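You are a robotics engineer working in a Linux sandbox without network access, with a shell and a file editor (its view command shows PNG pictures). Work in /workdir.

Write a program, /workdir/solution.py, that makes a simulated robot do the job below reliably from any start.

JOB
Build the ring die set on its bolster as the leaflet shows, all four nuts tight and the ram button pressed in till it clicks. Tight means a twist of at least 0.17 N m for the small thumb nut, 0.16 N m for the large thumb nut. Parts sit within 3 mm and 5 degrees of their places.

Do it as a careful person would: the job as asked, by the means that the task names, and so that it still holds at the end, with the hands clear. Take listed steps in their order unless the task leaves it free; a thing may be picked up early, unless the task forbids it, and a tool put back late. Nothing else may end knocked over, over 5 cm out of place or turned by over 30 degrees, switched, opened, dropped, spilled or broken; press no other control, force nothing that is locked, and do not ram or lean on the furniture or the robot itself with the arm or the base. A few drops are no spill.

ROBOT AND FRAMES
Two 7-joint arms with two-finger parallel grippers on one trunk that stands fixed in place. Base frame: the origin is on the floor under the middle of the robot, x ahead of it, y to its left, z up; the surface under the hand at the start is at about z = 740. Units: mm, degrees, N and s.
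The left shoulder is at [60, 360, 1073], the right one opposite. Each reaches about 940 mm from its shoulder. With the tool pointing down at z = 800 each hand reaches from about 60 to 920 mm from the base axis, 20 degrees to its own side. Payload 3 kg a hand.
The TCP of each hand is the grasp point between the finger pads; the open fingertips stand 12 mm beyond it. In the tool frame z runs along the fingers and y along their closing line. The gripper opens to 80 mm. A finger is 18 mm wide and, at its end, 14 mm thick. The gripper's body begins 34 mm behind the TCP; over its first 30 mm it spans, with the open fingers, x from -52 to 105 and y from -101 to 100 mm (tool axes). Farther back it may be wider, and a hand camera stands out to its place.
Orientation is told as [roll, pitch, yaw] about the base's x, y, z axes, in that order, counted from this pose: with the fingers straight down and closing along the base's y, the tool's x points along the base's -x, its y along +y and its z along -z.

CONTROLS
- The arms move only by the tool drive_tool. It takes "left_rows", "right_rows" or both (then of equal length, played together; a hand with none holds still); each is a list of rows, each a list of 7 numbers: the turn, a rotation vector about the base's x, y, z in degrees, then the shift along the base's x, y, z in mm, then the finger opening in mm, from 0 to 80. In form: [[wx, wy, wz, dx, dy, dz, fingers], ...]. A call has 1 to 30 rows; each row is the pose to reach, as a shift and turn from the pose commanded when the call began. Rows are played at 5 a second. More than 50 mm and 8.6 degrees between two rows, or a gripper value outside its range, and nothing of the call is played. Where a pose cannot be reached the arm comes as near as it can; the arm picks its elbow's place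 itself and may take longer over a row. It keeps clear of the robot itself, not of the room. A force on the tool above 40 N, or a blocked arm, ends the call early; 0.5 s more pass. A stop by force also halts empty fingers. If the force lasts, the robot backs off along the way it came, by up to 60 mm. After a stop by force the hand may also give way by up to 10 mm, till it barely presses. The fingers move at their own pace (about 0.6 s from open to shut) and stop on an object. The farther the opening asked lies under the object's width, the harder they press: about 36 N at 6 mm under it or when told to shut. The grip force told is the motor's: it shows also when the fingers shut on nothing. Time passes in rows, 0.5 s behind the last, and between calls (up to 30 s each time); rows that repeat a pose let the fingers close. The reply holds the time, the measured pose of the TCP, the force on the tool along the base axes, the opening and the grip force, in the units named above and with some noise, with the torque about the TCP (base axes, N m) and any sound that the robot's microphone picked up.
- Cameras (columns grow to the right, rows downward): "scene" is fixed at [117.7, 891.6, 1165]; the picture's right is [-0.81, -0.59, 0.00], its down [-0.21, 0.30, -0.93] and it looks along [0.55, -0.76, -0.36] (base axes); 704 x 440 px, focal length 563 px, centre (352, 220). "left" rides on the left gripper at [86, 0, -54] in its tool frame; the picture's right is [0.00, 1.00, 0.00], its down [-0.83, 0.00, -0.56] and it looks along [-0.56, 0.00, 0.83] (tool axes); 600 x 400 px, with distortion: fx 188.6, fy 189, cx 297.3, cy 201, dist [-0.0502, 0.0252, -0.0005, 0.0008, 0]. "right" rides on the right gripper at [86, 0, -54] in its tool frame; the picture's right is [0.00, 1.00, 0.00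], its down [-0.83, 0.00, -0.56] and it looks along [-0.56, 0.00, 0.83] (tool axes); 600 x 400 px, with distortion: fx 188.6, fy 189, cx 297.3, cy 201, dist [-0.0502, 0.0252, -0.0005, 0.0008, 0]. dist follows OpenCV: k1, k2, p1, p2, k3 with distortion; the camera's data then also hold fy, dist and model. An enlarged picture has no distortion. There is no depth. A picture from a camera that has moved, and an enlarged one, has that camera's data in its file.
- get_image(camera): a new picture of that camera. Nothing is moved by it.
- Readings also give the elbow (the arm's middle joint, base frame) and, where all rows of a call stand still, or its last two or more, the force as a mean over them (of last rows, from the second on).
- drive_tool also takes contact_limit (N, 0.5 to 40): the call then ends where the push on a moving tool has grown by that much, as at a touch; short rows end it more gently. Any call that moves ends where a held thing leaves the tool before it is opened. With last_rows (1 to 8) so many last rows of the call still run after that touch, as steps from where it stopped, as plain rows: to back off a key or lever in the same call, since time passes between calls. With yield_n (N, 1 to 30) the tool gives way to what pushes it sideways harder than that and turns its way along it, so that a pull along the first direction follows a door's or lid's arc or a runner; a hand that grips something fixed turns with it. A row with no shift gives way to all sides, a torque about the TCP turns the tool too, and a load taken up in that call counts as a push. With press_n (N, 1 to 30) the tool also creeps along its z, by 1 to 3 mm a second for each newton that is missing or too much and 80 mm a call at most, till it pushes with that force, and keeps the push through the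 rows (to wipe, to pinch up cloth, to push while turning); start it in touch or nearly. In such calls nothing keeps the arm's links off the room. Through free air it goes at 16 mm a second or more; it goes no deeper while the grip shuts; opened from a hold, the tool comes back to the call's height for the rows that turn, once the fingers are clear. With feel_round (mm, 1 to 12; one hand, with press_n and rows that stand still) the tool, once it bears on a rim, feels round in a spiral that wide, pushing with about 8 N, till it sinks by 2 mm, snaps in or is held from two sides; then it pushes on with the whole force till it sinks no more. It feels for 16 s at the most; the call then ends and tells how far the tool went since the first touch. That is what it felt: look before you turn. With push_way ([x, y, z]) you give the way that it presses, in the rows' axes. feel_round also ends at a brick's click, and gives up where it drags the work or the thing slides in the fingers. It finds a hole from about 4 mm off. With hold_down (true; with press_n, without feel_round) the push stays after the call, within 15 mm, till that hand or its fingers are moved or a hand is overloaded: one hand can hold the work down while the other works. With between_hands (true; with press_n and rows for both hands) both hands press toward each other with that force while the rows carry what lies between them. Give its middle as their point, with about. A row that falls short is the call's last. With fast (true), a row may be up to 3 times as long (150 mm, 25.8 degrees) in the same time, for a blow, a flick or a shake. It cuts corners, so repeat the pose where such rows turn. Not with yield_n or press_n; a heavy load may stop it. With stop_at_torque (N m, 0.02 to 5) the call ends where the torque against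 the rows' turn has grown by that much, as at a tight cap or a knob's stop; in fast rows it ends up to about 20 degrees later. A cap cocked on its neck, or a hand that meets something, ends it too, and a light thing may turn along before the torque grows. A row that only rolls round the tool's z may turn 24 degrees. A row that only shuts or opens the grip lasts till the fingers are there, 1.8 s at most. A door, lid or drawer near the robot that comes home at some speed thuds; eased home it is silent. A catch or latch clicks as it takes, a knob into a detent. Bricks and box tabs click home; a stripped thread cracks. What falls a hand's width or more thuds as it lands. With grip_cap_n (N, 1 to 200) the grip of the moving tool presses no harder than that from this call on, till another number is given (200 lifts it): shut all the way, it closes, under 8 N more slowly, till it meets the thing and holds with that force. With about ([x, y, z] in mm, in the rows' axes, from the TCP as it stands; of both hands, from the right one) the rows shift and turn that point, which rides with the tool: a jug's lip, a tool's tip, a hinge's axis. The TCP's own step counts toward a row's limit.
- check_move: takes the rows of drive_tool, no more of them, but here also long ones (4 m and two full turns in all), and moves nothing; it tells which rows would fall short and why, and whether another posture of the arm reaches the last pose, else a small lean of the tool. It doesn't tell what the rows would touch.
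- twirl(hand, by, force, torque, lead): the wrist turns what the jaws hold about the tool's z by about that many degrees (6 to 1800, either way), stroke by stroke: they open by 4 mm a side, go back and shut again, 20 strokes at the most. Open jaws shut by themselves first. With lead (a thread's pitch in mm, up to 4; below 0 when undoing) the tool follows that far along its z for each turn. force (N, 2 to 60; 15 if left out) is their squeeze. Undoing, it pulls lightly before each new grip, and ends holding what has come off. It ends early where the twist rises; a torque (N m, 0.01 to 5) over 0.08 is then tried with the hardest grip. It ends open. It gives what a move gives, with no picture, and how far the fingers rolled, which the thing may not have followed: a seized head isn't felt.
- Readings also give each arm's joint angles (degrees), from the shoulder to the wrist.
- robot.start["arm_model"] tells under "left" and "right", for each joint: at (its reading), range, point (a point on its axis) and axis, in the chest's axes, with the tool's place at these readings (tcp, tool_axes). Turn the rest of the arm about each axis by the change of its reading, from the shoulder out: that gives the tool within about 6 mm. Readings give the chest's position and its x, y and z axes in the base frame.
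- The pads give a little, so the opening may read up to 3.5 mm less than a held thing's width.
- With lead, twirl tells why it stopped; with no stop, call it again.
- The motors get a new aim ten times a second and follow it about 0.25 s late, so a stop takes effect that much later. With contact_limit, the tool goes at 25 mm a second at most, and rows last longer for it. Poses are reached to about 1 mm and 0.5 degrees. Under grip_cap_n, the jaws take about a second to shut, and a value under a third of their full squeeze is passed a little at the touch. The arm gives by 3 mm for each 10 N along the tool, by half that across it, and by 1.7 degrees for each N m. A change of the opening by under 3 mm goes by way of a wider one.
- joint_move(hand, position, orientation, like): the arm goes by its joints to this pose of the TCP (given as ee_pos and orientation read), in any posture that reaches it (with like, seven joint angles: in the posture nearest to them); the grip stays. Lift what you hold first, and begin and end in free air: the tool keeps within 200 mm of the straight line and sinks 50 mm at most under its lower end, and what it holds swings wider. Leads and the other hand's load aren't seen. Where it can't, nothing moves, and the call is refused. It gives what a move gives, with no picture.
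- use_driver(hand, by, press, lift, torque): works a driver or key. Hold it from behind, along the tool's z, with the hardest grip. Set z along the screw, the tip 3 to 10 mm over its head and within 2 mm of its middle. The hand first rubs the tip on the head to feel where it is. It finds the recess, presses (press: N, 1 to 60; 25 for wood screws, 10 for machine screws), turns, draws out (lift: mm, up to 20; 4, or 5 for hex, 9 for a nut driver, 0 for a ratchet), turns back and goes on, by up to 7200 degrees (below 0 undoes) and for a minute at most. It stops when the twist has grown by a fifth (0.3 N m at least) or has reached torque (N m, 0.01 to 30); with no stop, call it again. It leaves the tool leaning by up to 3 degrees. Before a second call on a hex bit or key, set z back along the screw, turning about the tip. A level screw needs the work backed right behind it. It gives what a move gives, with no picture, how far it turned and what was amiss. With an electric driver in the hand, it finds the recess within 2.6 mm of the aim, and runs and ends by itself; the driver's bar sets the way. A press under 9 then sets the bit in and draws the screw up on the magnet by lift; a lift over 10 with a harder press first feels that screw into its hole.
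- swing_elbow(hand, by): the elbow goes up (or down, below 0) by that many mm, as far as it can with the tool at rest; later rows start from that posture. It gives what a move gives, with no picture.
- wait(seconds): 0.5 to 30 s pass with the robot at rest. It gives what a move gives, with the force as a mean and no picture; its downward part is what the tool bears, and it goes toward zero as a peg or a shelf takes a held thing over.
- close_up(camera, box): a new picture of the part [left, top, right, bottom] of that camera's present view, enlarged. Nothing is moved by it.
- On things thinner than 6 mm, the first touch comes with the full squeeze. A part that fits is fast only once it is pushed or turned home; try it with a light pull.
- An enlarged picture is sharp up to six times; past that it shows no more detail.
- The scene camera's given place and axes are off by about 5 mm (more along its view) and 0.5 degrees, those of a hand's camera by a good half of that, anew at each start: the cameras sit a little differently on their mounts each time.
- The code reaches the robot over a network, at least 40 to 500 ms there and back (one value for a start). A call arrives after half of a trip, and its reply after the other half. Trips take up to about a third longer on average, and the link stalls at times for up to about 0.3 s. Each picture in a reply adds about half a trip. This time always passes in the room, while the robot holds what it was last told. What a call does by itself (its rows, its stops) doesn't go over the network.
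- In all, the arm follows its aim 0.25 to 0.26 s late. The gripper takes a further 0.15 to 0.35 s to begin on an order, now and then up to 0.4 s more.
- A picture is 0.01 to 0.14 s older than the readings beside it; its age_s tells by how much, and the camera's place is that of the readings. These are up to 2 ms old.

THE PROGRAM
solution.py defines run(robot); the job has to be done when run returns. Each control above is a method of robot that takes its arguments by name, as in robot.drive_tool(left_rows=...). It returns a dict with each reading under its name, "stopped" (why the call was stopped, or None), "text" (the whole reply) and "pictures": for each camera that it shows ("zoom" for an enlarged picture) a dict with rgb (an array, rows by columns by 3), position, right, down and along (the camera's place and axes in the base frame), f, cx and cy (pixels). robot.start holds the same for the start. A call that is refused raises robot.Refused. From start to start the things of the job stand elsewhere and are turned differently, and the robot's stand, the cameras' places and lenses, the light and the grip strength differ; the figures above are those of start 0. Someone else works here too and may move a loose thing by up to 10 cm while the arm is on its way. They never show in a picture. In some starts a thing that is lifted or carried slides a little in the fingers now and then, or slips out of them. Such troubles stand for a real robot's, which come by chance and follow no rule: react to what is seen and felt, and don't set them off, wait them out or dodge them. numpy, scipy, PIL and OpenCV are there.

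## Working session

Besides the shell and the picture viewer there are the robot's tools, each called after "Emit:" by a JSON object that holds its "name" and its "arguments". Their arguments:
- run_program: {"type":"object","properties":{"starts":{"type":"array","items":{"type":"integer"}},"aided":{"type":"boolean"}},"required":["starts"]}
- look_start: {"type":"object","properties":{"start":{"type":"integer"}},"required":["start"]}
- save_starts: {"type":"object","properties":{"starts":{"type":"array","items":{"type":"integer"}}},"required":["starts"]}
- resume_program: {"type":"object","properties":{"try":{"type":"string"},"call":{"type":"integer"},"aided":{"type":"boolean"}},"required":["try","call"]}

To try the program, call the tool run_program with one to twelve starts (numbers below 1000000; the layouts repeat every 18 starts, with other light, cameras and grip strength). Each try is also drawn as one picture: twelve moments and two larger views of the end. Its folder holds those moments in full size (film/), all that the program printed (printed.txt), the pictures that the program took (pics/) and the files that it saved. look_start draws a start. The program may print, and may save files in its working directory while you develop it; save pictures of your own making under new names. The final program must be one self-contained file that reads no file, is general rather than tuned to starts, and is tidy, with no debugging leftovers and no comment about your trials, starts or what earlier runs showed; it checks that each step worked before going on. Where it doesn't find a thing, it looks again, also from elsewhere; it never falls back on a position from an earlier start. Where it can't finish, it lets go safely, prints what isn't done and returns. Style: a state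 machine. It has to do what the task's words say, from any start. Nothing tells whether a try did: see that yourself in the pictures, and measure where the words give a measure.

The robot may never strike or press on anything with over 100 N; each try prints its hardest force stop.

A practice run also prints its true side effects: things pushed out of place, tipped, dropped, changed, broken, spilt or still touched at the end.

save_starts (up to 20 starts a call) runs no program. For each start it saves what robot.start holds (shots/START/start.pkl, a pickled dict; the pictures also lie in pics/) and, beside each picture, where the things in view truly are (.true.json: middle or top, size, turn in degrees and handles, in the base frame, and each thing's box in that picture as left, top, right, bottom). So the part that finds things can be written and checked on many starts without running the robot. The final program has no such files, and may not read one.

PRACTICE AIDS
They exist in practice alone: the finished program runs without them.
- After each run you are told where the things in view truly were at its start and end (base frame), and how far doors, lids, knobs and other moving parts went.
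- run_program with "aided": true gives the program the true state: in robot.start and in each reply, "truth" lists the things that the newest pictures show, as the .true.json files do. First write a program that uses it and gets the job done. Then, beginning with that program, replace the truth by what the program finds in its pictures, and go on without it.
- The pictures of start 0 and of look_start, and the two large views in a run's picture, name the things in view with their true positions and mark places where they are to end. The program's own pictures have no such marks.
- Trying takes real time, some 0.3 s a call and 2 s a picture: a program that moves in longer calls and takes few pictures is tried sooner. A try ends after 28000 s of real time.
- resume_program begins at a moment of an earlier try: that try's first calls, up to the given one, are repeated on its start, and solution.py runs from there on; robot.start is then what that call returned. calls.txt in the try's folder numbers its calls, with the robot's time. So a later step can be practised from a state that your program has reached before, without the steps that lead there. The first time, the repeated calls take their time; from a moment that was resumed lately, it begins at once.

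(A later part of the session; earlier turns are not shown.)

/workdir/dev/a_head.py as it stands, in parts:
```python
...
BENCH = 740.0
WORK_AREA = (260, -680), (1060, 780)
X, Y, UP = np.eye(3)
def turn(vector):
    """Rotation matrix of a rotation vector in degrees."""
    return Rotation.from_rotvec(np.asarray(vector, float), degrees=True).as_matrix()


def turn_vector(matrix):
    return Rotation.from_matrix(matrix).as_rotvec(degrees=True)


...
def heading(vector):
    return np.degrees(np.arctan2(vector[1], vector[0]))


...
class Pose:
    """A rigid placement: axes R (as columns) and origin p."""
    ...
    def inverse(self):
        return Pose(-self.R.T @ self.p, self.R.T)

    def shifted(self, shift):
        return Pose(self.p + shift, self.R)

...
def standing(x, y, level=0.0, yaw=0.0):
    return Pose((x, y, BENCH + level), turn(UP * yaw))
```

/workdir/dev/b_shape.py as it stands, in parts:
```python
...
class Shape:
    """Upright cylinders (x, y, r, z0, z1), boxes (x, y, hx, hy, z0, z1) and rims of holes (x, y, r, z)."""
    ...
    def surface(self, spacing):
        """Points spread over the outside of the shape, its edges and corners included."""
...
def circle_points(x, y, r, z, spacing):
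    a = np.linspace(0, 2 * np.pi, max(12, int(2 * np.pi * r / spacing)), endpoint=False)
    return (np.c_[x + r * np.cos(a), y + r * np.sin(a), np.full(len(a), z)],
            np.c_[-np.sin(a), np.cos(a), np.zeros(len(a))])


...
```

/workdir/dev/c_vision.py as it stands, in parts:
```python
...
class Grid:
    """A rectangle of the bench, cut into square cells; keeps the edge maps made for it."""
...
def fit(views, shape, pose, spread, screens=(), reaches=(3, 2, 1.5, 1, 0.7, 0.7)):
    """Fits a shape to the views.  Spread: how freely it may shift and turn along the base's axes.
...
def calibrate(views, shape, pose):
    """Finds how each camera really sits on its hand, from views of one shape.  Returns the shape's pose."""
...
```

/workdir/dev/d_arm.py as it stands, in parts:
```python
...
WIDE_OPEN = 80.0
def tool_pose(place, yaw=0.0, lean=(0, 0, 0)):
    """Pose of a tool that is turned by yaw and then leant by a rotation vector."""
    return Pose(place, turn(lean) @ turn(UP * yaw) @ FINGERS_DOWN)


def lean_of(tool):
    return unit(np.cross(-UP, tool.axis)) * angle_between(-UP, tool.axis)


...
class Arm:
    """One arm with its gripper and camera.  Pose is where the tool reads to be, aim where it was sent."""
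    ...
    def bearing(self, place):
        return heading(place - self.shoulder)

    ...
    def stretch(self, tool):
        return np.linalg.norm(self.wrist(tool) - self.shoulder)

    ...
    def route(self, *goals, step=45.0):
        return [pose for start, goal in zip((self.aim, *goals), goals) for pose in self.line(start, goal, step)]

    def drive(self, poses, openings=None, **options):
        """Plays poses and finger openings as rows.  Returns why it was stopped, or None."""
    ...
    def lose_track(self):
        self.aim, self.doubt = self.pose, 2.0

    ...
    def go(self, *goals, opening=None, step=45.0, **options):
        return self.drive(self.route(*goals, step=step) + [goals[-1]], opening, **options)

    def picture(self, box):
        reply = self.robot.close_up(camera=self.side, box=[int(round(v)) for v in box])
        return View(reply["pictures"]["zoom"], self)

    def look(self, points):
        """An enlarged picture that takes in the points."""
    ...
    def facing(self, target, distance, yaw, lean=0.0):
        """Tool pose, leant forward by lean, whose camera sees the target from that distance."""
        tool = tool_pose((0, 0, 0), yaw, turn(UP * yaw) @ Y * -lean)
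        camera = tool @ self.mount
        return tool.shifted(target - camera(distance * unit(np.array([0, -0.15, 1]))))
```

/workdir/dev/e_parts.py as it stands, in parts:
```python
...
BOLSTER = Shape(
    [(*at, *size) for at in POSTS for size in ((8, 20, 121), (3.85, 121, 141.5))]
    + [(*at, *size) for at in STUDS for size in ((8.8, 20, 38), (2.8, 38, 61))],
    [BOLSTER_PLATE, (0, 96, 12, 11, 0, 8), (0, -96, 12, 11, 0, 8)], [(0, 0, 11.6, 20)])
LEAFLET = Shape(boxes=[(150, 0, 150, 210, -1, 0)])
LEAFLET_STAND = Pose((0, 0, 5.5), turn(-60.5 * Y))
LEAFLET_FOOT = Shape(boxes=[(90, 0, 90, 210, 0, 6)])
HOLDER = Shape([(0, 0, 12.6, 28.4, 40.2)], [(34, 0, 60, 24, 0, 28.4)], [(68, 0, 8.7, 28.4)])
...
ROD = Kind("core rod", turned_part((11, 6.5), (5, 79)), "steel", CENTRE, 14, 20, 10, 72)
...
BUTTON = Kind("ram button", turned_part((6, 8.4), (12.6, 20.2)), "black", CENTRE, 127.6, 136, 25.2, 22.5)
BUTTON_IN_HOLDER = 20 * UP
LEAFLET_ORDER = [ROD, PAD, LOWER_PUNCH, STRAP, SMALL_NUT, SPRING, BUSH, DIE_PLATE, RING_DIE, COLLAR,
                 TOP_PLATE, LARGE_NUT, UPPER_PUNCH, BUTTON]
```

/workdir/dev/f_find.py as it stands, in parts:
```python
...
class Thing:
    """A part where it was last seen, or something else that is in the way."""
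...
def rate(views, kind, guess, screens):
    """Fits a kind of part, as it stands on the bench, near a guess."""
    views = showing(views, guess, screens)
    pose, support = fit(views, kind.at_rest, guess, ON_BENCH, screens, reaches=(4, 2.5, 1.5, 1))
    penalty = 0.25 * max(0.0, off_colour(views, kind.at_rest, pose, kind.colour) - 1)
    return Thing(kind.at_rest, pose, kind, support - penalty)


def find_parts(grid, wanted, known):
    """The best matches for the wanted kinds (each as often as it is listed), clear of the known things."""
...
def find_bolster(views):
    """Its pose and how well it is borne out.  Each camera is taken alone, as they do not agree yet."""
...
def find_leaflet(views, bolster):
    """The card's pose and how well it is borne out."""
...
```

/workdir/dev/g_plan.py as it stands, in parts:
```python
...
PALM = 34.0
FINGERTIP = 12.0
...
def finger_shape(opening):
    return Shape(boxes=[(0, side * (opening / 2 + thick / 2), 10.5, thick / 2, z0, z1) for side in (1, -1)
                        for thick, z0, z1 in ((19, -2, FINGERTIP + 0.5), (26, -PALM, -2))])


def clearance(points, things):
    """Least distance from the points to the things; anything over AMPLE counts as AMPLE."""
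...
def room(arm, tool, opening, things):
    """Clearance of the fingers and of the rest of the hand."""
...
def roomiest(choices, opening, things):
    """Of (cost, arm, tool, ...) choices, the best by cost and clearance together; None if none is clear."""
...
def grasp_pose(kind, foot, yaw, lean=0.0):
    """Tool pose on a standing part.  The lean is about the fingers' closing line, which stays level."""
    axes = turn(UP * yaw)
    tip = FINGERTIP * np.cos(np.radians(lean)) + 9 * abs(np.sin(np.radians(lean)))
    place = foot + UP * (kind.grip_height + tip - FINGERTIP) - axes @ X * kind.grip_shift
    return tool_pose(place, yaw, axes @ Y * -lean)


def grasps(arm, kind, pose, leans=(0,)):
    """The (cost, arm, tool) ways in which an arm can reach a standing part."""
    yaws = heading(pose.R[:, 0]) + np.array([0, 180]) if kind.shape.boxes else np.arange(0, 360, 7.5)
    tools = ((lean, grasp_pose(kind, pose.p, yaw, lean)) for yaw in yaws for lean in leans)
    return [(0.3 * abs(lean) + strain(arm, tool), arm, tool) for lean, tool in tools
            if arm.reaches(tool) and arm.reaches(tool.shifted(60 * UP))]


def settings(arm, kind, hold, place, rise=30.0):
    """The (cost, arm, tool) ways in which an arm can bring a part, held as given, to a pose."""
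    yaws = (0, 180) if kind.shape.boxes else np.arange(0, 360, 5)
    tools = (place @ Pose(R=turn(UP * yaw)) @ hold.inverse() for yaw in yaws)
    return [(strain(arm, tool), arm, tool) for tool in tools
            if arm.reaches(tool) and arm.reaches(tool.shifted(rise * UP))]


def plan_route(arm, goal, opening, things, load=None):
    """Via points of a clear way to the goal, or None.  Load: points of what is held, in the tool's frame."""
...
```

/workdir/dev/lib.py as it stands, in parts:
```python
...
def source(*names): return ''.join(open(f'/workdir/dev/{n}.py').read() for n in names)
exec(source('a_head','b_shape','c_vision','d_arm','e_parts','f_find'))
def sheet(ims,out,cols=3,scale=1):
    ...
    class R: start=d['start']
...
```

```bash
cd /workdir/dev; cat > h_job.py <<'E'
# ---------------------------------------------------------------- the job

class State(Enum):
    SURVEY = auto()
    CHOOSE = auto()
    LOCATE = auto()
    SEARCH = auto()
    GRASP = auto()
    ALIGN = auto()
    LOWER = auto()
    TIGHTEN = auto()
    RELEASE = auto()
    CHECK = auto()
    PRESS = auto()
    GIVE_UP = auto()
    DONE = auto()


class Trouble(Exception):
    """The job cannot go on."""


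LEANS = [sign * lean for lean in range(5, 51, 5) for sign in (1, -1)]
SURVEY_LEVEL = 326.0
SURVEY_BOX = (150, 30, 450, 230)


class Job:
    def __init__(self, robot):
        self.robot = robot
        self.left, self.right = self.arms = Arm(robot, "left"), Arm(robot, "right")
        self.bolster = None
        self.fixtures, self.loose, self.built = [], [], []
        self.todo = []
        self.arm = self.part = self.grasp = self.hold = self.spot = None

    def run(self):
        state = State.SURVEY
        while state is not State.DONE:
            try:
                state = getattr(self, state.name.lower() + "_state")()
            except Trouble as trouble:
                print("Cannot go on:", trouble)
                state = State.GIVE_UP

    # ---- helpers

    @property
    def kind(self):
        return self.todo[0][0]

    @property
    def seat(self):
        return self.todo[0][1]

    def things(self, but=None):
        return [thing for thing in self.fixtures + self.built + self.loose if thing is not but]

    def rest_pose(self, arm):
        return tool_pose((420, 480 * arm.sign, BENCH + SURVEY_LEVEL))

    def move(self, arm, goal, opening=None):
        """Takes the tool to the goal by a clear way, with the other arm out of the way."""
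        for other in self.arms:
            if other is not arm and np.linalg.norm(other.aim.p - self.rest_pose(other).p) > 20:
                self.travel(other, self.rest_pose(other))
        return self.travel(arm, goal, opening)

    def travel(self, arm, goal, opening=None):
        held = self.hold is not None and arm is self.arm
        load = self.hold(self.kind.shape.surface(4)) if held else None
        width = self.kind.width if held else max(arm.opening, opening or 0)
        goals = plan_route(arm, goal, width, self.things(), load)
        if goals is None:
            raise Trouble(f"no clear way for the {arm.side} hand")
        stopped = arm.go(*goals, opening=opening)
        if stopped or np.linalg.norm(arm.pose.p - goal.p) > 4: log("travel", stopped, arm.pose.p - goal.p, arm.reply["text"][:300])  #D
        return stopped

    def fingers(self, arm, tool):
        return Thing(finger_shape(arm.gap), tool)

    def foot_of(self, part):
        return part.pose.shifted(BUTTON_IN_HOLDER) if part.shape is HOLDER else part.pose

    def release_pose(self):
        """Where the part is let go: in its seat, or as low as the palm can come down over the pin."""
        kind = self.kind
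        lowest = kind.entry + 3.5 - PALM - kind.grip_height if kind.shape.cylinders else 0
        return self.seat.shifted(UP * max(0.0, lowest - kind.level))

    def best_setting(self, arm, hold):
        place = self.release_pose()
        choices = settings(arm, self.kind, hold, place, self.kind.entry + 20 - place.level)
        return roomiest(choices, self.kind.width + 6, self.fixtures + self.built)

    def plan_pick(self):
        """Chooses arm and grasp.  A part that cannot go straight to its seat gets a spot to be put first."""
        kind, foot = self.kind, self.foot_of(self.part)
        others = self.things(but=None if self.part.shape is HOLDER else self.part)
        upright = grasp_pose(kind, np.zeros(3), 0).inverse()
        placers = {arm: found[0] + 2 * (arm is not self.arm)
                   for arm in self.arms if (found := self.best_setting(arm, upright))}
        opening = kind.width + 12
        direct = roomiest([(cost + placers[arm], arm, tool) for placer in placers
                           for cost, arm, tool in grasps(placer, kind, foot)], opening, others)
        if direct:
            _, self.arm, self.grasp = direct
            self.spot = None
            return
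        any_way = roomiest([choice for arm in self.arms for choice in grasps(arm, kind, foot, [0] + LEANS)],
                           opening, others)
        if not any_way or not placers:
            raise Trouble(f"the {kind.name} cannot be reached")
        _, self.arm, self.grasp = any_way
        self.spot = self.free_spot(self.grasp.inverse() @ foot, list(placers))

    def free_spot(self, hold, placers):
        """A pose on the bench where this arm can put the part down and one of the placers can take it."""
        kind, others = self.kind, self.things(but=self.part)
        spots = []
        for x, y in itertools.product(range(-240, 61, 15), range(-330, 331, 15)):
            spot = standing(*self.bolster((x, y, 0))[:2], yaw=90)
            free = min(thing.distance(spot([5 * UP]))[0] for thing in others) - kind.shape.radius
            spots.append((np.hypot(x, y) / 20 - min(free, 55), spot))
        for _, spot in sorted(spots, key=lambda s: s[0])[:300]:
            if (clearance(spot(kind.shape.surface(5)), others) > 12
                    and roomiest(settings(self.arm, kind, hold, spot, 60), kind.width + 10, others)
                    and roomiest([c for arm in placers for c in grasps(arm, kind, spot)], kind.width + 12, others)):
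                return spot
        raise Trouble(f"no free spot for the {kind.name}")

    # ---- states

    def survey_views(self):
        views = []
        for arm in self.arms:
            for row, x in enumerate((440, 580, 720)):
                for y in (500, 300, 100)[::1 if row % 2 == 0 else -1]:
                    self.move(arm, tool_pose((x, y * arm.sign, BENCH + SURVEY_LEVEL)), WIDE_OPEN)
                    views.append(arm.picture(SURVEY_BOX))
        return views

    def bolster_views(self, arm):
        middle = self.bolster((0, 0, 50))
        outline = self.bolster(BOLSTER.surface(30))
        views = []
        for distance, yaw, lean in ((330, 0, 0), (250, 65, 0), (300, 35, 20), (300, -35, 20), (250, -65, 0)):
            tools = (arm.facing(middle, distance, arm.bearing(middle) + yaw, lean + more) for more in (0, 10, 20))
            tool = next(filter(arm.reaches, tools), None)
            if tool:
                self.move(arm, tool)
                views.append(arm.look(outline))
        return views

    def survey_state(self):
        views = self.survey_views()
        self.bolster, support = find_bolster(views)
        if support < 0.3:
            raise Trouble("the bolster is not to be seen")
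        self.fixtures = [Thing(BOLSTER, self.bolster)]
        close = self.bolster_views(self.right)
        self.move(self.left, tool_pose(self.bolster((-150, 0, SURVEY_LEVEL)), 0, -30 * Y))
        ahead = self.left.picture((75, 0, 525, 300))
        close += self.bolster_views(self.left)
        self.bolster = calibrate(close, BOLSTER, self.bolster)
        leaflet, support = find_leaflet(views + [ahead], self.bolster)
        log("bolster", self.bolster.p, "leaflet", leaflet.p, support)  #D
        self.fixtures = [Thing(BOLSTER, self.bolster), Thing(LEAFLET, leaflet),
                         Thing(LEAFLET_FOOT, leaflet @ LEAFLET_STAND.inverse())]
        for kind in LEAFLET_ORDER:
            seats = [self.bolster @ Pose((*at, kind.level), turn(UP * kind.yaw)) for at in kind.seats]
            seats.sort(key=lambda seat: -np.linalg.norm(seat.p - self.right.shoulder))
            self.todo += [(kind, seat) for seat in seats]
        self.loose = find_parts(Grid(views, *WORK_AREA, 1.6), [kind for kind, _ in self.todo], self.fixtures)
        log("found", len(self.loose), min(t.score for t in self.loose))  #D
        return State.CHOOSE

    def choose_state(self):
        if not self.todo:
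            for arm in self.arms:
                self.travel(arm, self.rest_pose(arm))
            return State.DONE
        candidates = [thing for thing in self.loose if thing.kind is self.kind]
        if not candidates:
            return State.SEARCH
        self.part = min(candidates, key=lambda thing: np.linalg.norm(thing.pose.p - self.left.shoulder))
        log("==", self.kind.name, self.part.pose.p[:2], self.left.reply["time"], self.right.reply["time"])  #D
        return State.LOCATE

    def locate_state(self):
        self.plan_pick()
        arm, part = self.arm, self.part
        if self.move(arm, self.grasp.shifted(60 * UP), min(WIDE_OPEN, self.kind.width + 40)):
            raise Trouble("stopped on the way")
        view = arm.look(part.pose(circle_points(0, 0, part.shape.radius + 25, 0, 10)[0].tolist()
                                  + [(0, 0, part.shape.height + 12)]))
        keep("hover", self, view)  #D
        seen = rate([view], self.kind, part.pose, [self.fingers(arm, view.tool)] + self.fixtures[:1])
        log("hover", arm.side, "yaw", arm.yaw(self.grasp), "lean", np.linalg.norm(lean_of(self.grasp)), "score", seen.score, seen.pose.p - part.pose.p, "spot", self.spot and self.spot.p)  #D
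        if seen.score < 0.3:
            return State.SEARCH
        if part.shape.boxes and part.shape is not HOLDER:
            self.grasp = seen.pose @ part.pose.inverse() @ self.grasp
        else:
            self.grasp = self.grasp.shifted(seen.pose.p - part.pose.p)
        part.pose = seen.pose
        return State.GRASP

    def search_state(self):
        arm, wanted = self.arm or self.right, [kind for kind, _ in self.todo]
        views = self.survey_views()
        self.loose = find_parts(Grid(views, *WORK_AREA, 1.6), wanted, self.fixtures + self.built)
        log("search found", len(self.loose), "of", len(wanted))  #D
        self.searches = getattr(self, "searches", 0) + 1
        if self.searches > 3 or not any(thing.kind is self.kind for thing in self.loose):
            raise Trouble(f"the {self.kind.name} is not to be seen")
        return State.CHOOSE

    def grasp_state(self):
        arm, kind, part = self.arm, self.kind, self.part
        opening = kind.width + 12
        above = kind.shape.height - kind.grip_height + FINGERTIP + 8
        arm.go(self.grasp.shifted(UP * (above + 10)), opening=opening, step=25)
        stopped = arm.go(self.grasp, step=5, contact_limit=6)
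        if stopped:
            log("grasp stopped", arm.reply["text"][:300])  #D
            arm.go(self.grasp.shifted(60 * UP))
            return State.SEARCH
        arm.drive([arm.aim] * 3, 0.0)
        foot = self.foot_of(part)
        self.hold = arm.pose.inverse() @ foot
        log("gripped", arm.gap, kind.width, "F", arm.force, "hold", self.hold.p, arm.reply[arm.side + "_finger_force"])  #D
        keep("gripped", self, self.look_in_hand())  #D
        if abs(arm.gap - kind.width + 1) > 3:
            self.hold = None
            arm.drive([arm.aim] * 2, opening)
            arm.go(self.grasp.shifted(60 * UP))
            return State.SEARCH
        self.loose.remove(part)
        if part.shape is HOLDER:
            self.fixtures.append(Thing(Shape(boxes=HOLDER.boxes), part.pose))
        stopped = arm.go(arm.aim.shifted(25 * UP), step=12)
        log("lifted", stopped, arm.gap, "F", arm.force, "M", arm.moment)  #D
        return State.ALIGN

    def look_in_hand(self, *more):
        points = (self.arm.pose @ self.hold)(self.kind.shape.surface(8))
        return self.arm.look(np.vstack([points + shift for shift in (6 * UP, -12 * UP)] + list(more)))

    def setting(self):
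        if self.spot:
            found = roomiest(settings(self.arm, self.kind, self.hold, self.spot, 60), self.kind.width + 10,
                             self.things())
        else:
            found = self.best_setting(self.arm, self.hold)
        if not found:
            raise Trouble(f"no room to put the {self.kind.name} down")
        return found[2]

    def align_state(self):
        arm, kind = self.arm, self.kind
        tool = self.setting()
        place = tool @ self.hold
        rise = 25 if self.spot else kind.entry + 10 - place.level
        stopped = self.move(arm, tool.shifted(UP * rise))
        view = self.look_in_hand()
        keep("carried", self, view)  #D
        expected = view.tool @ self.hold
        seen, support = fit([view], kind.shape, expected, [1.5, 1.5, 0.3, 0.5, 0.5, 0.5], [self.fingers(arm, view.tool)])
        hold = view.tool.inverse() @ seen
        log("carried", stopped, arm.gap, "yaw", arm.yaw(tool), "support", support, "moved", hold.p - self.hold.p, turn_vector(hold.R @ self.hold.R.T), "room", room(arm, tool, kind.width + 6, self.things()))  #D
        if stopped or abs(arm.gap - kind.width + 1) > 3:
            self.hold = None
            keep("lost", self, arm.picture((0, 0, 600, 400)))  #D
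            return State.SEARCH
        self.hold = hold
        self.target, self.rise = place @ hold.inverse(), rise
        return State.LOWER

    def lower_state(self):
        arm, kind = self.arm, self.kind
        place = self.target @ self.hold
        rests = self.spot or place.level < kind.level + 0.5
        goal = self.target.shifted(-3 * UP * bool(rests))
        start = self.target.shifted(UP * (self.rise - 4))
        for attempt in range(3):
            stopped = arm.drive(arm.route(start, goal, step=4) if attempt == 0 else arm.route(goal, step=4), contact_limit=8)
            now = arm.pose @ self.hold
            log("lowered", stopped and stopped[:40], "off", now.p - place.p, "level", now.level, "F", arm.force, "M", arm.moment)  #D
            if now.level < place.level + 2 or kind.pitch or kind is BUTTON:
                break
            keep("stuck", self, self.look_in_hand())  #D
            stopped = arm.drive([arm.aim] * 3, press_n=10, feel_round=3)
            arm.lose_track()
            now = arm.pose @ self.hold
            log("felt", arm.reply["text"][:260], "off", now.p - place.p, "F", arm.force)  #D
            goal = goal.shifted((arm.pose.p - goal.p) * (1, 1, 0))
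        return State.TIGHTEN if kind.pitch and not self.spot else State.RELEASE

    def free_arc(self):
        """The widest range of yaw that the hand can sweep on the nut."""
        arm, kind = self.arm, self.kind
        middle = arm.bearing(self.seat.p) - 45 * arm.sign
        arcs = [[]]
        for yaw in np.arange(middle - 135, middle + 135, 2.0):
            tools = [grasp_pose(kind, self.seat.p + UP * rise, yaw) for rise in (0, kind.entry - kind.level)]
            if all(min(room(arm, tool, kind.width + 5, self.fixtures + self.built)) > 2 for tool in tools):
                arcs[-1].append(yaw)
            else:
                arcs.append([])
        now = arm.yaw(arm.aim)
        arc = min((a for a in arcs if a), key=lambda a: max(a[0] - now, now - a[-1]))
        log("arcs", [(round(a[0]), round(a[-1])) for a in arcs if a], now)  #D
        return max(arc[0], now - 140), min(arc[-1], now + 140)

    def tighten_state(self):
        arm, kind = self.arm, self.kind
        low, high = self.free_arc()
        high = min(high, low + 160)
        level = (arm.pose @ self.hold).level
        opening = kind.width + 5
        turned = 0

        def at(yaw):
            return grasp_pose(kind, np.r_[self.seat.p[:2], BENCH + level], yaw)

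        def sweep(first, last):
            return [at(yaw) for yaw in np.linspace(first, last, int(np.ceil(abs(last - first) / 22)) + 1)[1:]]

        arm.drive(sweep(arm.yaw(arm.aim), low) or [arm.aim])
        log("first turn", arm.reply["text"][:400])  #D
        for batch in range(12):
            poses, openings = [], []
            strokes = max(1, 30 // (2 + 2 * len(sweep(low, high))))
            for _ in range(strokes):
                poses += [at(low)] + sweep(low, high) + [at(high)] + sweep(high, low)
                openings += [opening] * (1 + len(sweep(low, high))) + [0] * (1 + len(sweep(low, high)))
            t0 = arm.reply["time"]
            stopped = arm.drive(poses, openings, stop_at_torque=0.25)
            turned += strokes * (high - low)
            view = self.look_in_hand()
            keep("turning", self, view)  #D
            seen, support = fit([view], kind.shape, standing(*self.seat.p[:2], level), [0.2, 0.2, 3, 0, 0, 0], [self.fingers(arm, view.tool)])
            log("turned", turned, stopped, "t", arm.reply["time"] - t0, "nut", seen.level, support, "hand", (arm.pose @ self.hold).level, "F", arm.force, "M", arm.moment, arm.gap)  #D
            if support > 0.3:
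                level = min(level, seen.level)
            if stopped:
                log(arm.reply["text"][:400])  #D
                break
        return State.RELEASE

    def release_state(self):
        arm, kind = self.arm, self.kind
        place = self.spot and arm.pose @ self.hold
        arm.drive([arm.aim] * 2, kind.width + (10 if self.spot else 6))
        log("released", arm.reply["text"].split("\n")[0][:100], "F", arm.force)  #D
        self.hold = None
        stopped = arm.go(arm.aim.shifted(UP * (60 if self.spot else max(35, kind.entry + 20 - arm.aim.level))), step=20)
        if stopped: log("rise", stopped)  #D
        if self.spot:
            self.part = Thing(kind.shape, standing(*place.p[:2], yaw=heading(place.R[:, 0])), kind)
            self.loose.append(self.part)
            return State.LOCATE
        return State.CHECK

    def check_state(self):
        arm, kind = self.arm, self.kind
        arm.drive([arm.aim], min(WIDE_OPEN, kind.width + 30))
        points = self.seat(kind.shape.surface(8))
        view = arm.look(np.vstack([points + 15 * UP, points - 8 * UP]))
        keep("placed", self, view)  #D
        screens = [self.fingers(arm, view.tool)] + self.fixtures[:1] + self.built
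        seen, support = fit([view], kind.shape, self.seat, [1, 1, 2, 0.3, 0.3, 1], screens)
        log("placed", support, seen.p - self.seat.p)  #D
        self.built.append(Thing(kind.shape, self.seat, kind))
        if kind is BUTTON:
            return State.PRESS
        del self.todo[0]
        return State.CHOOSE

    def press_state(self):
        arm = self.arm
        top = self.seat((0, 0, BUTTON.shape.height + FINGERTIP))
        yaw = arm.yaw(arm.aim)
        arm.go(tool_pose(top + 14 * UP, yaw), opening=0.0)
        for limit in (5, 10, 10, 10):
            arm.go(tool_pose(top - 12 * UP, yaw), step=2, contact_limit=limit)
            log("press", arm.pose.p - top, arm.force, arm.reply["text"][:300])  #D
        arm.go(tool_pose(top + 45 * UP, yaw))
        arm.drive([arm.aim] * 2, 60)
        keep("pressed", self, arm.look(self.seat(BUTTON.shape.surface(5) * 2)))  #D
        del self.todo[0]
        return State.CHOOSE

    def give_up_state(self):
        print("Not done:", ", ".join(kind.name for kind, _ in self.todo))
        return State.DONE


def run(robot):
    job = Job(robot)
    try:  #D
        job.run()
    finally:  #D
        dump(job)  #D
E
cat > z_dev.py <<'E'


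import pickle
KEPT = []
def log(*a):
    def f(x):
        if isinstance(x, (float, np.floating)): return f"{x:.2f}".rstrip('0').rstrip('.')
        if isinstance(x, (np.ndarray, tuple)): return "[" + " ".join(f"{v:.1f}" if abs(v) >= 1 else f"{v:.2f}" for v in np.ravel(x)) + "]"
        return str(x).replace("\n", " | ")
    LINES.append(" ".join(map(f, a)))
    open("log.txt", "a").write(LINES[-1] + "\n")
LINES = []
def keep(tag, job, v):
    P = lambda p: p and (p.p, p.R)
    KEPT.append(dict(tag=tag, line=len(LINES), kind=job.todo and job.kind.name, jpg=cv2.imencode(".png", v.rgb)[1], f=v.focal, centre=v.centre, camera=P(v.camera), tool=P(v.tool),
        hold=P(job.hold), seat=job.todo and P(job.seat), part=job.part and P(job.part.pose), gap=v.arm.gap, side=v.arm.side, built=[(t.kind.name, P(t.pose)) for t in job.built], bolster=P(job.bolster)))
    return v
def dump(job):
    pickle.dump(KEPT, open("kept.pkl", "wb"))
E
cat > build.sh <<'E'
cd /workdir/dev; cat a_head.py b_shape.py c_vision.py d_arm.py e_parts.py f_find.py g_plan.py h_job.py z_dev.py $1 > ../solution.py; python3 -m py_compile ../solution.py
E
sh build.sh; sed -i "s/'e_parts','f_find')/'e_parts','f_find','g_plan','h_job','z_dev')/" lib.py; cat /tmp/a.txt /tmp/b.txt | grep -v "^    \[('large thumb nut', [^)]*), ('large thumb nut', [^)]*)\]$"
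```

```text
0 [666. 137. 740.] 0.74 6.5 leaflet [874. 216. 746.] -1.6 0.95 4.7 19 56.0
1 [614.  84. 740.] 0.6 6.7 leaflet [784.  99. 747.] 1.2 0.94 4.8 19 45.1
    [('large thumb nut', [762.0, 462.0], 0.73), ('large thumb nut', [778.0, 356.0], 0.7), ('ring die', [685.0, -166.0], 0.5), ('guide bush', [788.0, -167.0], 0.46)]
2 [614.  86. 740.] 0.71 4.6 leaflet [809. 184. 746.] -0.6 0.96 4.3 19 43.9
    [('large thumb nut', [558.0, 300.0], 0.8), ('large thumb nut', [548.0, 224.0], 0.77), ('guide bush', [868.0, -366.0], 0.49)]
3 [615.  88. 740.] 0.76 6.1 leaflet [819. 102. 746.] -1.1 0.98 4.1 19 45.8
4 [615.  36. 740.] 0.58 5.2 leaflet [776.  88. 746.] -7.4 0.94 3.9 19 41.9
5 [611. -13. 740.] 0.69 7.1 leaflet [812. -39. 747.] 5.4 0.97 5.6 19 45.9
6 [613.  85. 740.] 0.69 6.4 leaflet [803.  85. 746.] -0.1 0.98 5.4 19 38.5
7 [667.  33. 740.] 0.75 5.4 leaflet [850.  87. 746.] -7.1 0.94 3.7 19 40.8
8 [ 615. -116.  740.] 0.77 7.5 leaflet [818. -58. 747.] -3.8 0.96 4.0 19 36.9
    [('large thumb nut', [668.0, 186.0], 0.76), ('large thumb nut', [649.0, 75.0], 0.72), ('stop collar', [584.0, -338.0], 0.5)]
9 [618.  85. 740.] 0.55 7.6 leaflet [776. 124. 746.] 0.0 0.96 4.7 19 55.7
    [('large thumb nut', [687.0, 375.0], 0.78), ('large thumb nut', [720.0, 212.0], 0.75), ('guide bush', [826.0, -209.0], 0.48)]
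10 [615. 189. 740.] 0.82 5.7 leaflet [822. 248. 747.] 2.4 0.96 4.4 19 45.2
11 [617.  83. 740.] 0.42 4.8 leaflet [803.  59. 745.] -1.6 0.94 4.5 19 43.8
12 [618. 182. 740.] 0.76 5.9 leaflet [807. 230. 746.] -2.0 0.93 4.3 19 44.1
13 [718. 136. 740.] 0.51 4.5 leaflet [900. 135. 746.] -3.0 0.96 3.8 19 44.8
14 [667. 133. 740.] 0.73 4.4 leaflet [866. 137. 746.] -0.9 0.98 4.6 19 46.8
15 [617.  32. 740.] 0.57 5.7 leaflet [819. 135. 747.] 2.4 0.95 4.1 19 39.5
    [('large thumb nut', [761.0, 180.0], 0.69), ('large thumb nut', [680.0, 213.0], 0.67), ('guide bush', [873.0, -272.0], 0.49)]
16 [661.  84. 740.] 0.59 4.7 leaflet [848.  96. 746.] 0.1 0.96 3.7 19 45.1
17 [667.  33. 740.] 0.68 5.9 leaflet [874.  53. 746.] 0.5 0.91 4.3 18 34.3
  MISSED core rod [959.0, -308.0, 779.0]
```

```bash
cd /workdir/dev; export OMP_NUM_THREADS=1 OPENBLAS_NUM_THREADS=1
python3 - <<'E'
s=open('h_job.py').read()
s=s.replace('''            for row, x in enumerate((440, 580, 720)):
                for y in (500, 300, 100)[::1 if row % 2 == 0 else -1]:
                    self.move(arm, tool_pose((x, y * arm.sign, BENCH + SURVEY_LEVEL)), WIDE_OPEN)
''','''            for x, lean, order in ((440, 0, 1), (590, 0, -1), (760, 6, 1)):
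                for y in (500, 300, 100)[::order]:
                    self.move(arm, tool_pose((x, y * arm.sign, BENCH + SURVEY_LEVEL), 0, -lean * Y), WIDE_OPEN)
''')
open('h_job.py','w').write(s)
E
cat > t6.py <<'E'
from lib import *
np.set_printoptions(suppress=True,linewidth=200,precision=1)
def setup(k):
    class R: start=pickle.load(open(f'../shots/{k}/start.pkl','rb'))
    L=pickle.load(open(f'layout{k}.pkl','rb'));job=Job(R)
    job.bolster=Pose(*L['bol']);leaflet=Pose(*L['leaflet'])
    job.fixtures=[Thing(BOLSTER,job.bolster),Thing(LEAFLET,leaflet),Thing(LEAFLET_FOOT,leaflet@LEAFLET_STAND.inverse())]
    K={q.name:q for q in LEAFLET_ORDER}
    job.loose=[Thing(K[n].at_rest,Pose(p,R),K[n]) for n,p,R in L['parts']]
    if k==17 and len(job.loose)<19: job.loose.append(Thing(ROD.shape,standing(959,-308),ROD))
    for kind in LEAFLET_ORDER:
        seats=[job.bolster@Pose((*at,kind.level),turn(UP*kind.yaw)) for at in kind.seats]
        seats.sort(key=lambda seat:-np.linalg.norm(seat.p-job.right.shoulder));job.todo+=[(kind,s) for s in seats]
    for a in job.arms:
        def drive(poses,openings=None,a=a,**kw):
            a.rows=getattr(a,'rows',0)+len(poses);a.aim=a.pose=poses[-1];a.top=max(p.level for p in poses)
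            if openings is not None: a.opening=np.ravel(openings)[-1]
        a.drive=drive
    return job
if __name__=='__main__':
  for k in map(int,sys.argv[1:]):
    job=setup(k);t0=time.time();print('L',k,end=' ')
    while job.todo:
        kind=job.kind;job.choose_state()
        try:
            while True:
                job.plan_pick();a=job.arm;g=job.grasp
                r=room(a,g,kind.width+12,job.things(but=None if kind is BUTTON else job.part));lean=np.linalg.norm(lean_of(g))
                if job.spot or min(r)<5 and kind is not BUTTON or a.stretch(g)>712: print(f'[{kind.name} {a.side[0]} lean {lean:.0f} room {r[0]:.0f},{r[1]:.0f} str {a.stretch(g):.0f}',('spot '+str(job.spot.p[:2].round())) if job.spot else '',end='] ')
                job.move(a,g.shifted(60*UP),min(80,kind.width+40));a.aim=g.shifted(25*UP)
                job.hold=g.inverse()@job.foot_of(job.part);job.loose.remove(job.part)
                tool=job.setting();place=tool@job.hold
                job.move(a,tool.shifted(UP*(25 if job.spot else kind.entry+10-place.level)))
                if k==0: print('\n  ',kind.name,a.side,'yaw',round(a.yaw(tool)),np.round(room(a,tool,kind.width+6,job.things()),1),'top',round(a.top),end=' ')
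                job.hold=None;a.opening=kind.width+6
                a.aim=tool.shifted(UP*(60 if job.spot else max(35,kind.entry+20-tool.level)))
                if not job.spot: break
                job.part=Thing(kind.shape,standing(*place.p[:2],yaw=heading(place.R[:,0])),kind);job.loose.append(job.part)
            if kind.pitch:
                a0=a.aim;a.aim=tool;lo,hi=job.free_arc();a.aim=a0
                if hi-lo<100: print(f'(arc {hi-lo:.0f})',end=' ')
        except Trouble as e:
            print('!!!',kind.name,e,end=' ');job.hold=None
            if job.part in job.loose: job.loose.remove(job.part)
        job.built.append(Thing(kind.shape,job.seat,kind));del job.todo[0]
    print('| rows',job.left.rows+job.right.rows,'cpu',round(time.time()-t0),flush=True)
E
python3 t6.py 0 1 2 3 4 5 6 7 8 > /tmp/a.txt 2>&1 & python3 t6.py 9 10 11 12 13 14 15 16 17 > /tmp/b.txt 2>&1; wait; cat /tmp/a.txt /tmp/b.txt; rm -f log.txt
```

```text
L 0 
   core rod left yaw 52 [24.4 12.1] top 160 
   pressure pad left yaw 55 [14.1  7.3] top 200 
   lower punch left yaw 50 [6.  8.8] top 160 
   clamp strap left yaw -180 [11.3  6.1] top 200 
   small thumb nut left yaw -180 [ 5. 11.] top 200 (arc 14) 
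   small thumb nut right yaw -3 [5.  8.5] top 88 (arc 16) 
   die spring left yaw 25 [ 9.  17.6] top 200 
   die spring right yaw 25 [ 9.  17.6] top 200 [guide bush l lean 0 room 12,3 str 600 ] 
   guide bush left yaw 22 [ 6.5 17.6] top 200 
   guide bush right yaw 25 [ 6.5 17.6] top 200 
   die plate left yaw -90 [8.  3.5] top 200 
   ring die left yaw -128 [ 2.  13.5] top 200 
   stop collar left yaw -45 [10.  18.1] top 200 
   stop collar right yaw 25 [10.  18.1] top 200 
   top plate left yaw -90 [25. 25.] top 200 
   large thumb nut left yaw -83 [ 5. 25.] top 200 
   large thumb nut left yaw -15 [ 5. 25.] top 200 
   upper punch right yaw 0 [ 2. 25.] top 240 
   ram button right yaw 1 [ 2.6 25. ] top 200 | rows 716 cpu 48
L 1 (arc 16) (arc 14) [large thumb nut l lean 10 room 25,15 str 640 spot [465.  85.]] | rows 627 cpu 54
L 2 [clamp strap l lean 25 room 11,2 str 587 spot [420. 175.]] (arc 16) (arc 14) [guide bush r lean 10 room 25,25 str 699 spot [465. 145.]] [large thumb nut l lean 0 room 25,3 str 433 ] | rows 704 cpu 53
L 3 (arc 16) (arc 16) [die plate l lean 0 room 7,4 str 622 ] | rows 668 cpu 46
L 4 (arc 16) (arc 16) [die spring r lean 10 room 12,22 str 628 spot [465. -25.]] [stop collar r lean 0 room 2,10 str 696 ] [large thumb nut l lean 10 room 25,15 str 701 spot [465.  35.]] | rows 687 cpu 54
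L 5 !!! clamp strap the clamp strap cannot be reached (arc 16) (arc 16) [large thumb nut l lean 0 room 17,5 str 476 ] | rows 583 cpu 41
L 6 !!! pressure pad the pressure pad cannot be reached (arc 16) (arc 16) [large thumb nut l lean 30 room 25,3 str 717 spot [465.  85.]] | rows 593 cpu 50
L 7 (arc 14) (arc 14) [guide bush r lean 0 room 12,3 str 571 ] [ring die l lean 0 room 15,4 str 710 ] [top plate l lean 20 room 25,23 str 697 spot [546. 245.]] | rows 590 cpu 52
L 8 (arc 16) [small thumb nut r lean 0 room 25,19 str 717 ] (arc 16) [die spring r lean 25 room 18,15 str 683 spot [ 465. -115.]] | rows 631 cpu 53
L 9 [clamp strap l lean 0 room 25,4 str 494 ] (arc 16) (arc 14) [stop collar l lean 15 room 11,14 str 690 spot [465.  85.]] | rows 698 cpu 66
L 10 (arc 16) (arc 14) [die spring r lean 15 room 25,18 str 694 spot [465. 200.]] [large thumb nut l lean 10 room 21,15 str 533 spot [465. 185.]] !!! large thumb nut no clear way for the left hand !!! large thumb nut no clear way for the left hand !!! upper punch no clear way for the left hand !!! ram button no clear way for the left hand | rows 627 cpu 58
L 11 !!! clamp strap the clamp strap cannot be reached (arc 16) (arc 14) [guide bush r lean 25 room 25,18 str 700 spot [465.  85.]] [large thumb nut l lean 25 room 15,7 str 712 spot [465.  85.]] !!! large thumb nut no clear way for the left hand !!! upper punch no clear way for the left hand !!! ram button no clear way for the left hand | rows 520 cpu 48
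L 12 !!! clamp strap the clamp strap cannot be reached (arc 16) (arc 14) [large thumb nut l lean 25 room 11,16 str 526 spot [465. 185.]] | rows 684 cpu 50
L 13 [core rod r lean 30 room 25,25 str 700 spot [580. 105.]] (arc 16) (arc 16) [die spring r lean 15 room 25,25 str 698 spot [565. 135.]] [stop collar l lean 20 room 25,5 str 715 spot [565. 135.]] [upper punch r lean 0 room 25,25 str 571 spot [565. 135.]] [ram button r lean 0 room 2,25 str 656 spot [580. 135.]] | rows 851 cpu 64
L 14 [core rod r lean 10 room 25,25 str 703 spot [575. 285.]] (arc 14) (arc 16) | rows 725 cpu 46
L 15 (arc 14) (arc 14) [guide bush r lean 15 room 25,25 str 695 spot [465.  79.]] [ring die r lean 10 room 25,25 str 699 spot [465.  79.]] | rows 698 cpu 56
L 16 (arc 14) [small thumb nut l lean 10 room 10,16 str 684 spot [530.  85.]] (arc 16) [large thumb nut l lean 0 room 14,3 str 648 ] | rows 679 cpu 59
L 17 [core rod r lean 45 room 25,18 str 714 spot [530.  35.]] [pressure pad l lean 0 room 25,20 str 713 ] [lower punch r lean 10 room 25,25 str 698 spot [515.  35.]] (arc 14) (arc 14) [guide bush r lean 0 room 14,3 str 588 ] [large thumb nut l lean 0 room 25,4 str 590 ] | rows 742 cpu 56
```

```bash
cd /workdir && ls -la dev runs | head -80 && cat dev/build.sh && wc -l dev/*.py
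```

```text
dev:
total 236
drwxr-xr-x 2 agent agent  4096 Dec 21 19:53 .
drwxr-xr-x 8 agent agent  4096 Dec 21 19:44 ..
-rw-r--r-- 1 agent agent  1884 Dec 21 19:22 a_head.py
-rw-r--r-- 1 agent agent  6016 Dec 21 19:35 b_shape.py
-rw-r--r-- 1 agent agent  3002 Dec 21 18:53 bol.pkl
-rw-r--r-- 1 agent agent   170 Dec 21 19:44 build.sh
-rw-r--r-- 1 agent agent 10835 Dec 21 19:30 c_vision.py
-rw-r--r-- 1 agent agent  1156 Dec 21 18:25 cal0.pkl
-rw-r--r-- 1 agent agent  6200 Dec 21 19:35 d_arm.py
-rw-r--r-- 1 agent agent  3654 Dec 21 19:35 e_parts.py
-rw-r--r-- 1 agent agent  4948 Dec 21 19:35 f_find.py
-rw-r--r-- 1 agent agent  5571 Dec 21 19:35 g_plan.py
-rw-r--r-- 1 agent agent 18909 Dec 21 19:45 h_job.py
-rw-r--r-- 1 agent agent  3749 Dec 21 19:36 layout0.pkl
-rw-r--r-- 1 agent agent  3746 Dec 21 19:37 layout1.pkl
-rw-r--r-- 1 agent agent  3746 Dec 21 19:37 layout10.pkl
-rw-r--r-- 1 agent agent  3749 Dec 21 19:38 layout11.pkl
-rw-r--r-- 1 agent agent  3746 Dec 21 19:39 layout12.pkl
-rw-r--r-- 1 agent agent  3749 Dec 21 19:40 layout13.pkl
-rw-r--r-- 1 agent agent  3746 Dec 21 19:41 layout14.pkl
-rw-r--r-- 1 agent agent  3749 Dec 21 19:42 layout15.pkl
-rw-r--r-- 1 agent agent  3746 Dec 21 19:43 layout16.pkl
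-rw-r--r-- 1 agent agent  3575 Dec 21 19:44 layout17.pkl
-rw-r--r-- 1 agent agent  3749 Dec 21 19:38 layout2.pkl
-rw-r--r-- 1 agent agent  3746 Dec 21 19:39 layout3.pkl
-rw-r--r-- 1 agent agent  3746 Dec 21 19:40 layout4.pkl
-rw-r--r-- 1 agent agent  3746 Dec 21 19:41 layout5.pkl
-rw-r--r-- 1 agent agent  3746 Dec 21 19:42 layout6.pkl
-rw-r--r-- 1 agent agent  3746 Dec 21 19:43 layout7.pkl
-rw-r--r-- 1 agent agent  3746 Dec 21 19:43 layout8.pkl
-rw-r--r-- 1 agent agent  3746 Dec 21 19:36 layout9.pkl
-rw-r--r-- 1 agent agent  1670 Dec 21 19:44 lib.py
-rw-r--r-- 1 agent agent  1170 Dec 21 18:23 m1.py
-rw-r--r-- 1 agent agent  1402 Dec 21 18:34 m2.py
-rw-r--r-- 1 agent agent  2225 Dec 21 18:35 m3.py
-rw-r--r-- 1 agent agent  2030 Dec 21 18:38 m4.py
-rw-r--r-- 1 agent agent  1185 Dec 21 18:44 m5.py
-rw-r--r-- 1 agent agent  5222 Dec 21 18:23 meas.py
-rw-r--r-- 1 agent agent   661 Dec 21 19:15 t1.py
-rw-r--r-- 1 agent agent   721 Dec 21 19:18 t2.py
-rw-r--r-- 1 agent agent  1260 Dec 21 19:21 t3.py
-rw-r--r-- 1 agent agent  1135 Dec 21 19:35 t4.py
-rw-r--r-- 1 agent agent   593 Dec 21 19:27 t5.py
-rw-r--r-- 1 agent agent  3042 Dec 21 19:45 t6.py
-rw-r--r-- 1 agent agent  1701 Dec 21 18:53 t_bol.py
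-rw-r--r-- 1 agent agent  1353 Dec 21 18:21 tri.py
-rw-r--r-- 1 agent agent  1722 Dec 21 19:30 x_collect.py
-rw-r--r-- 1 agent agent   938 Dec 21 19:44 z_dev.py

runs:
total 120
drwxr-xr-x 30 agent agent 4096 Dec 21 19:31 .
drwxr-xr-x  8 agent agent 4096 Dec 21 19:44 ..
drwxr-xr-x  4 agent agent 4096 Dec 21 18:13 002_start0
drwxr-xr-x  4 agent agent 4096 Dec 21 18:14 003_start0
drwxr-xr-x  4 agent agent 4096 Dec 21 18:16 004_start0
drwxr-xr-x  4 agent agent 4096 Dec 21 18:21 005_start0
drwxr-xr-x  4 agent agent 4096 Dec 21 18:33 006_start0
drwxr-xr-x  4 agent agent 4096 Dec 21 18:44 008_start0
drwxr-xr-x  4 agent agent 4096 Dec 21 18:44 008_start18
drwxr-xr-x  4 agent agent 4096 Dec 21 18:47 009_start0
drwxr-xr-x  4 agent agent 4096 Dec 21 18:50 010_start1
drwxr-xr-x  4 agent agent 4096 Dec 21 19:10 011_start0
drwxr-xr-x  4 agent agent 4096 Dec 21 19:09 011_start1
drwxr-xr-x  4 agent agent 4096 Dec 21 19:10 011_start10
drwxr-xr-x  4 agent agent 4096 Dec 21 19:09 011_start11
drwxr-xr-x  4 agent agent 4096 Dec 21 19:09 011_start2
drwxr-xr-x  4 agent agent 4096 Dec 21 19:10 011_start3
drwxr-xr-x  4 agent agent 4096 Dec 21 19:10 011_start4
drwxr-xr-x  4 agent agent 4096 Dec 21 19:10 011_start5
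drwxr-xr-x  4 agent agent 4096 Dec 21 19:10 011_start6
drwxr-xr-x  4 agent agent 4096 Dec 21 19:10 011_start7
drwxr-xr-x  4 agent agent 4096 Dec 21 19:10 011_start8
drwxr-xr-x  4 agent agent 4096 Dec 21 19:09 011_start9
drwxr-xr-x  4 agent agent 4096 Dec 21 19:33 012_start11
drwxr-xr-x  4 agent agent 4096 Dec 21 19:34 012_start12
drwxr-xr-x  4 agent agent 4096 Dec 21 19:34 012_start13
drwxr-xr-x  4 agent agent 4096 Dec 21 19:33 012_start14
cd /workdir/dev; cat a_head.py b_shape.py c_vision.py d_arm.py e_parts.py f_find.py g_plan.py h_job.py z_dev.py $1 > ../solution.py; python3 -m py_compile ../solution.py
   76 dev/a_head.py
  118 dev/b_shape.py
  203 dev/c_vision.py
  136 dev/d_arm.py
   69 dev/e_parts.py
  100 dev/f_find.py
  113 dev/g_plan.py
  406 dev/h_job.py
   31 dev/lib.py
   16 dev/m1.py
   28 dev/m2.py
   39 dev/m3.py
   37 dev/m4.py
   20 dev/m5.py
   82 dev/meas.py
   14 dev/t1.py
   14 dev/t2.py
   25 dev/t3.py
   15 dev/t4.py
   12 dev/t5.py
   46 dev/t6.py
   29 dev/t_bol.py
   20 dev/tri.py
   34 dev/x_collect.py
   19 dev/z_dev.py
 1702 total
```

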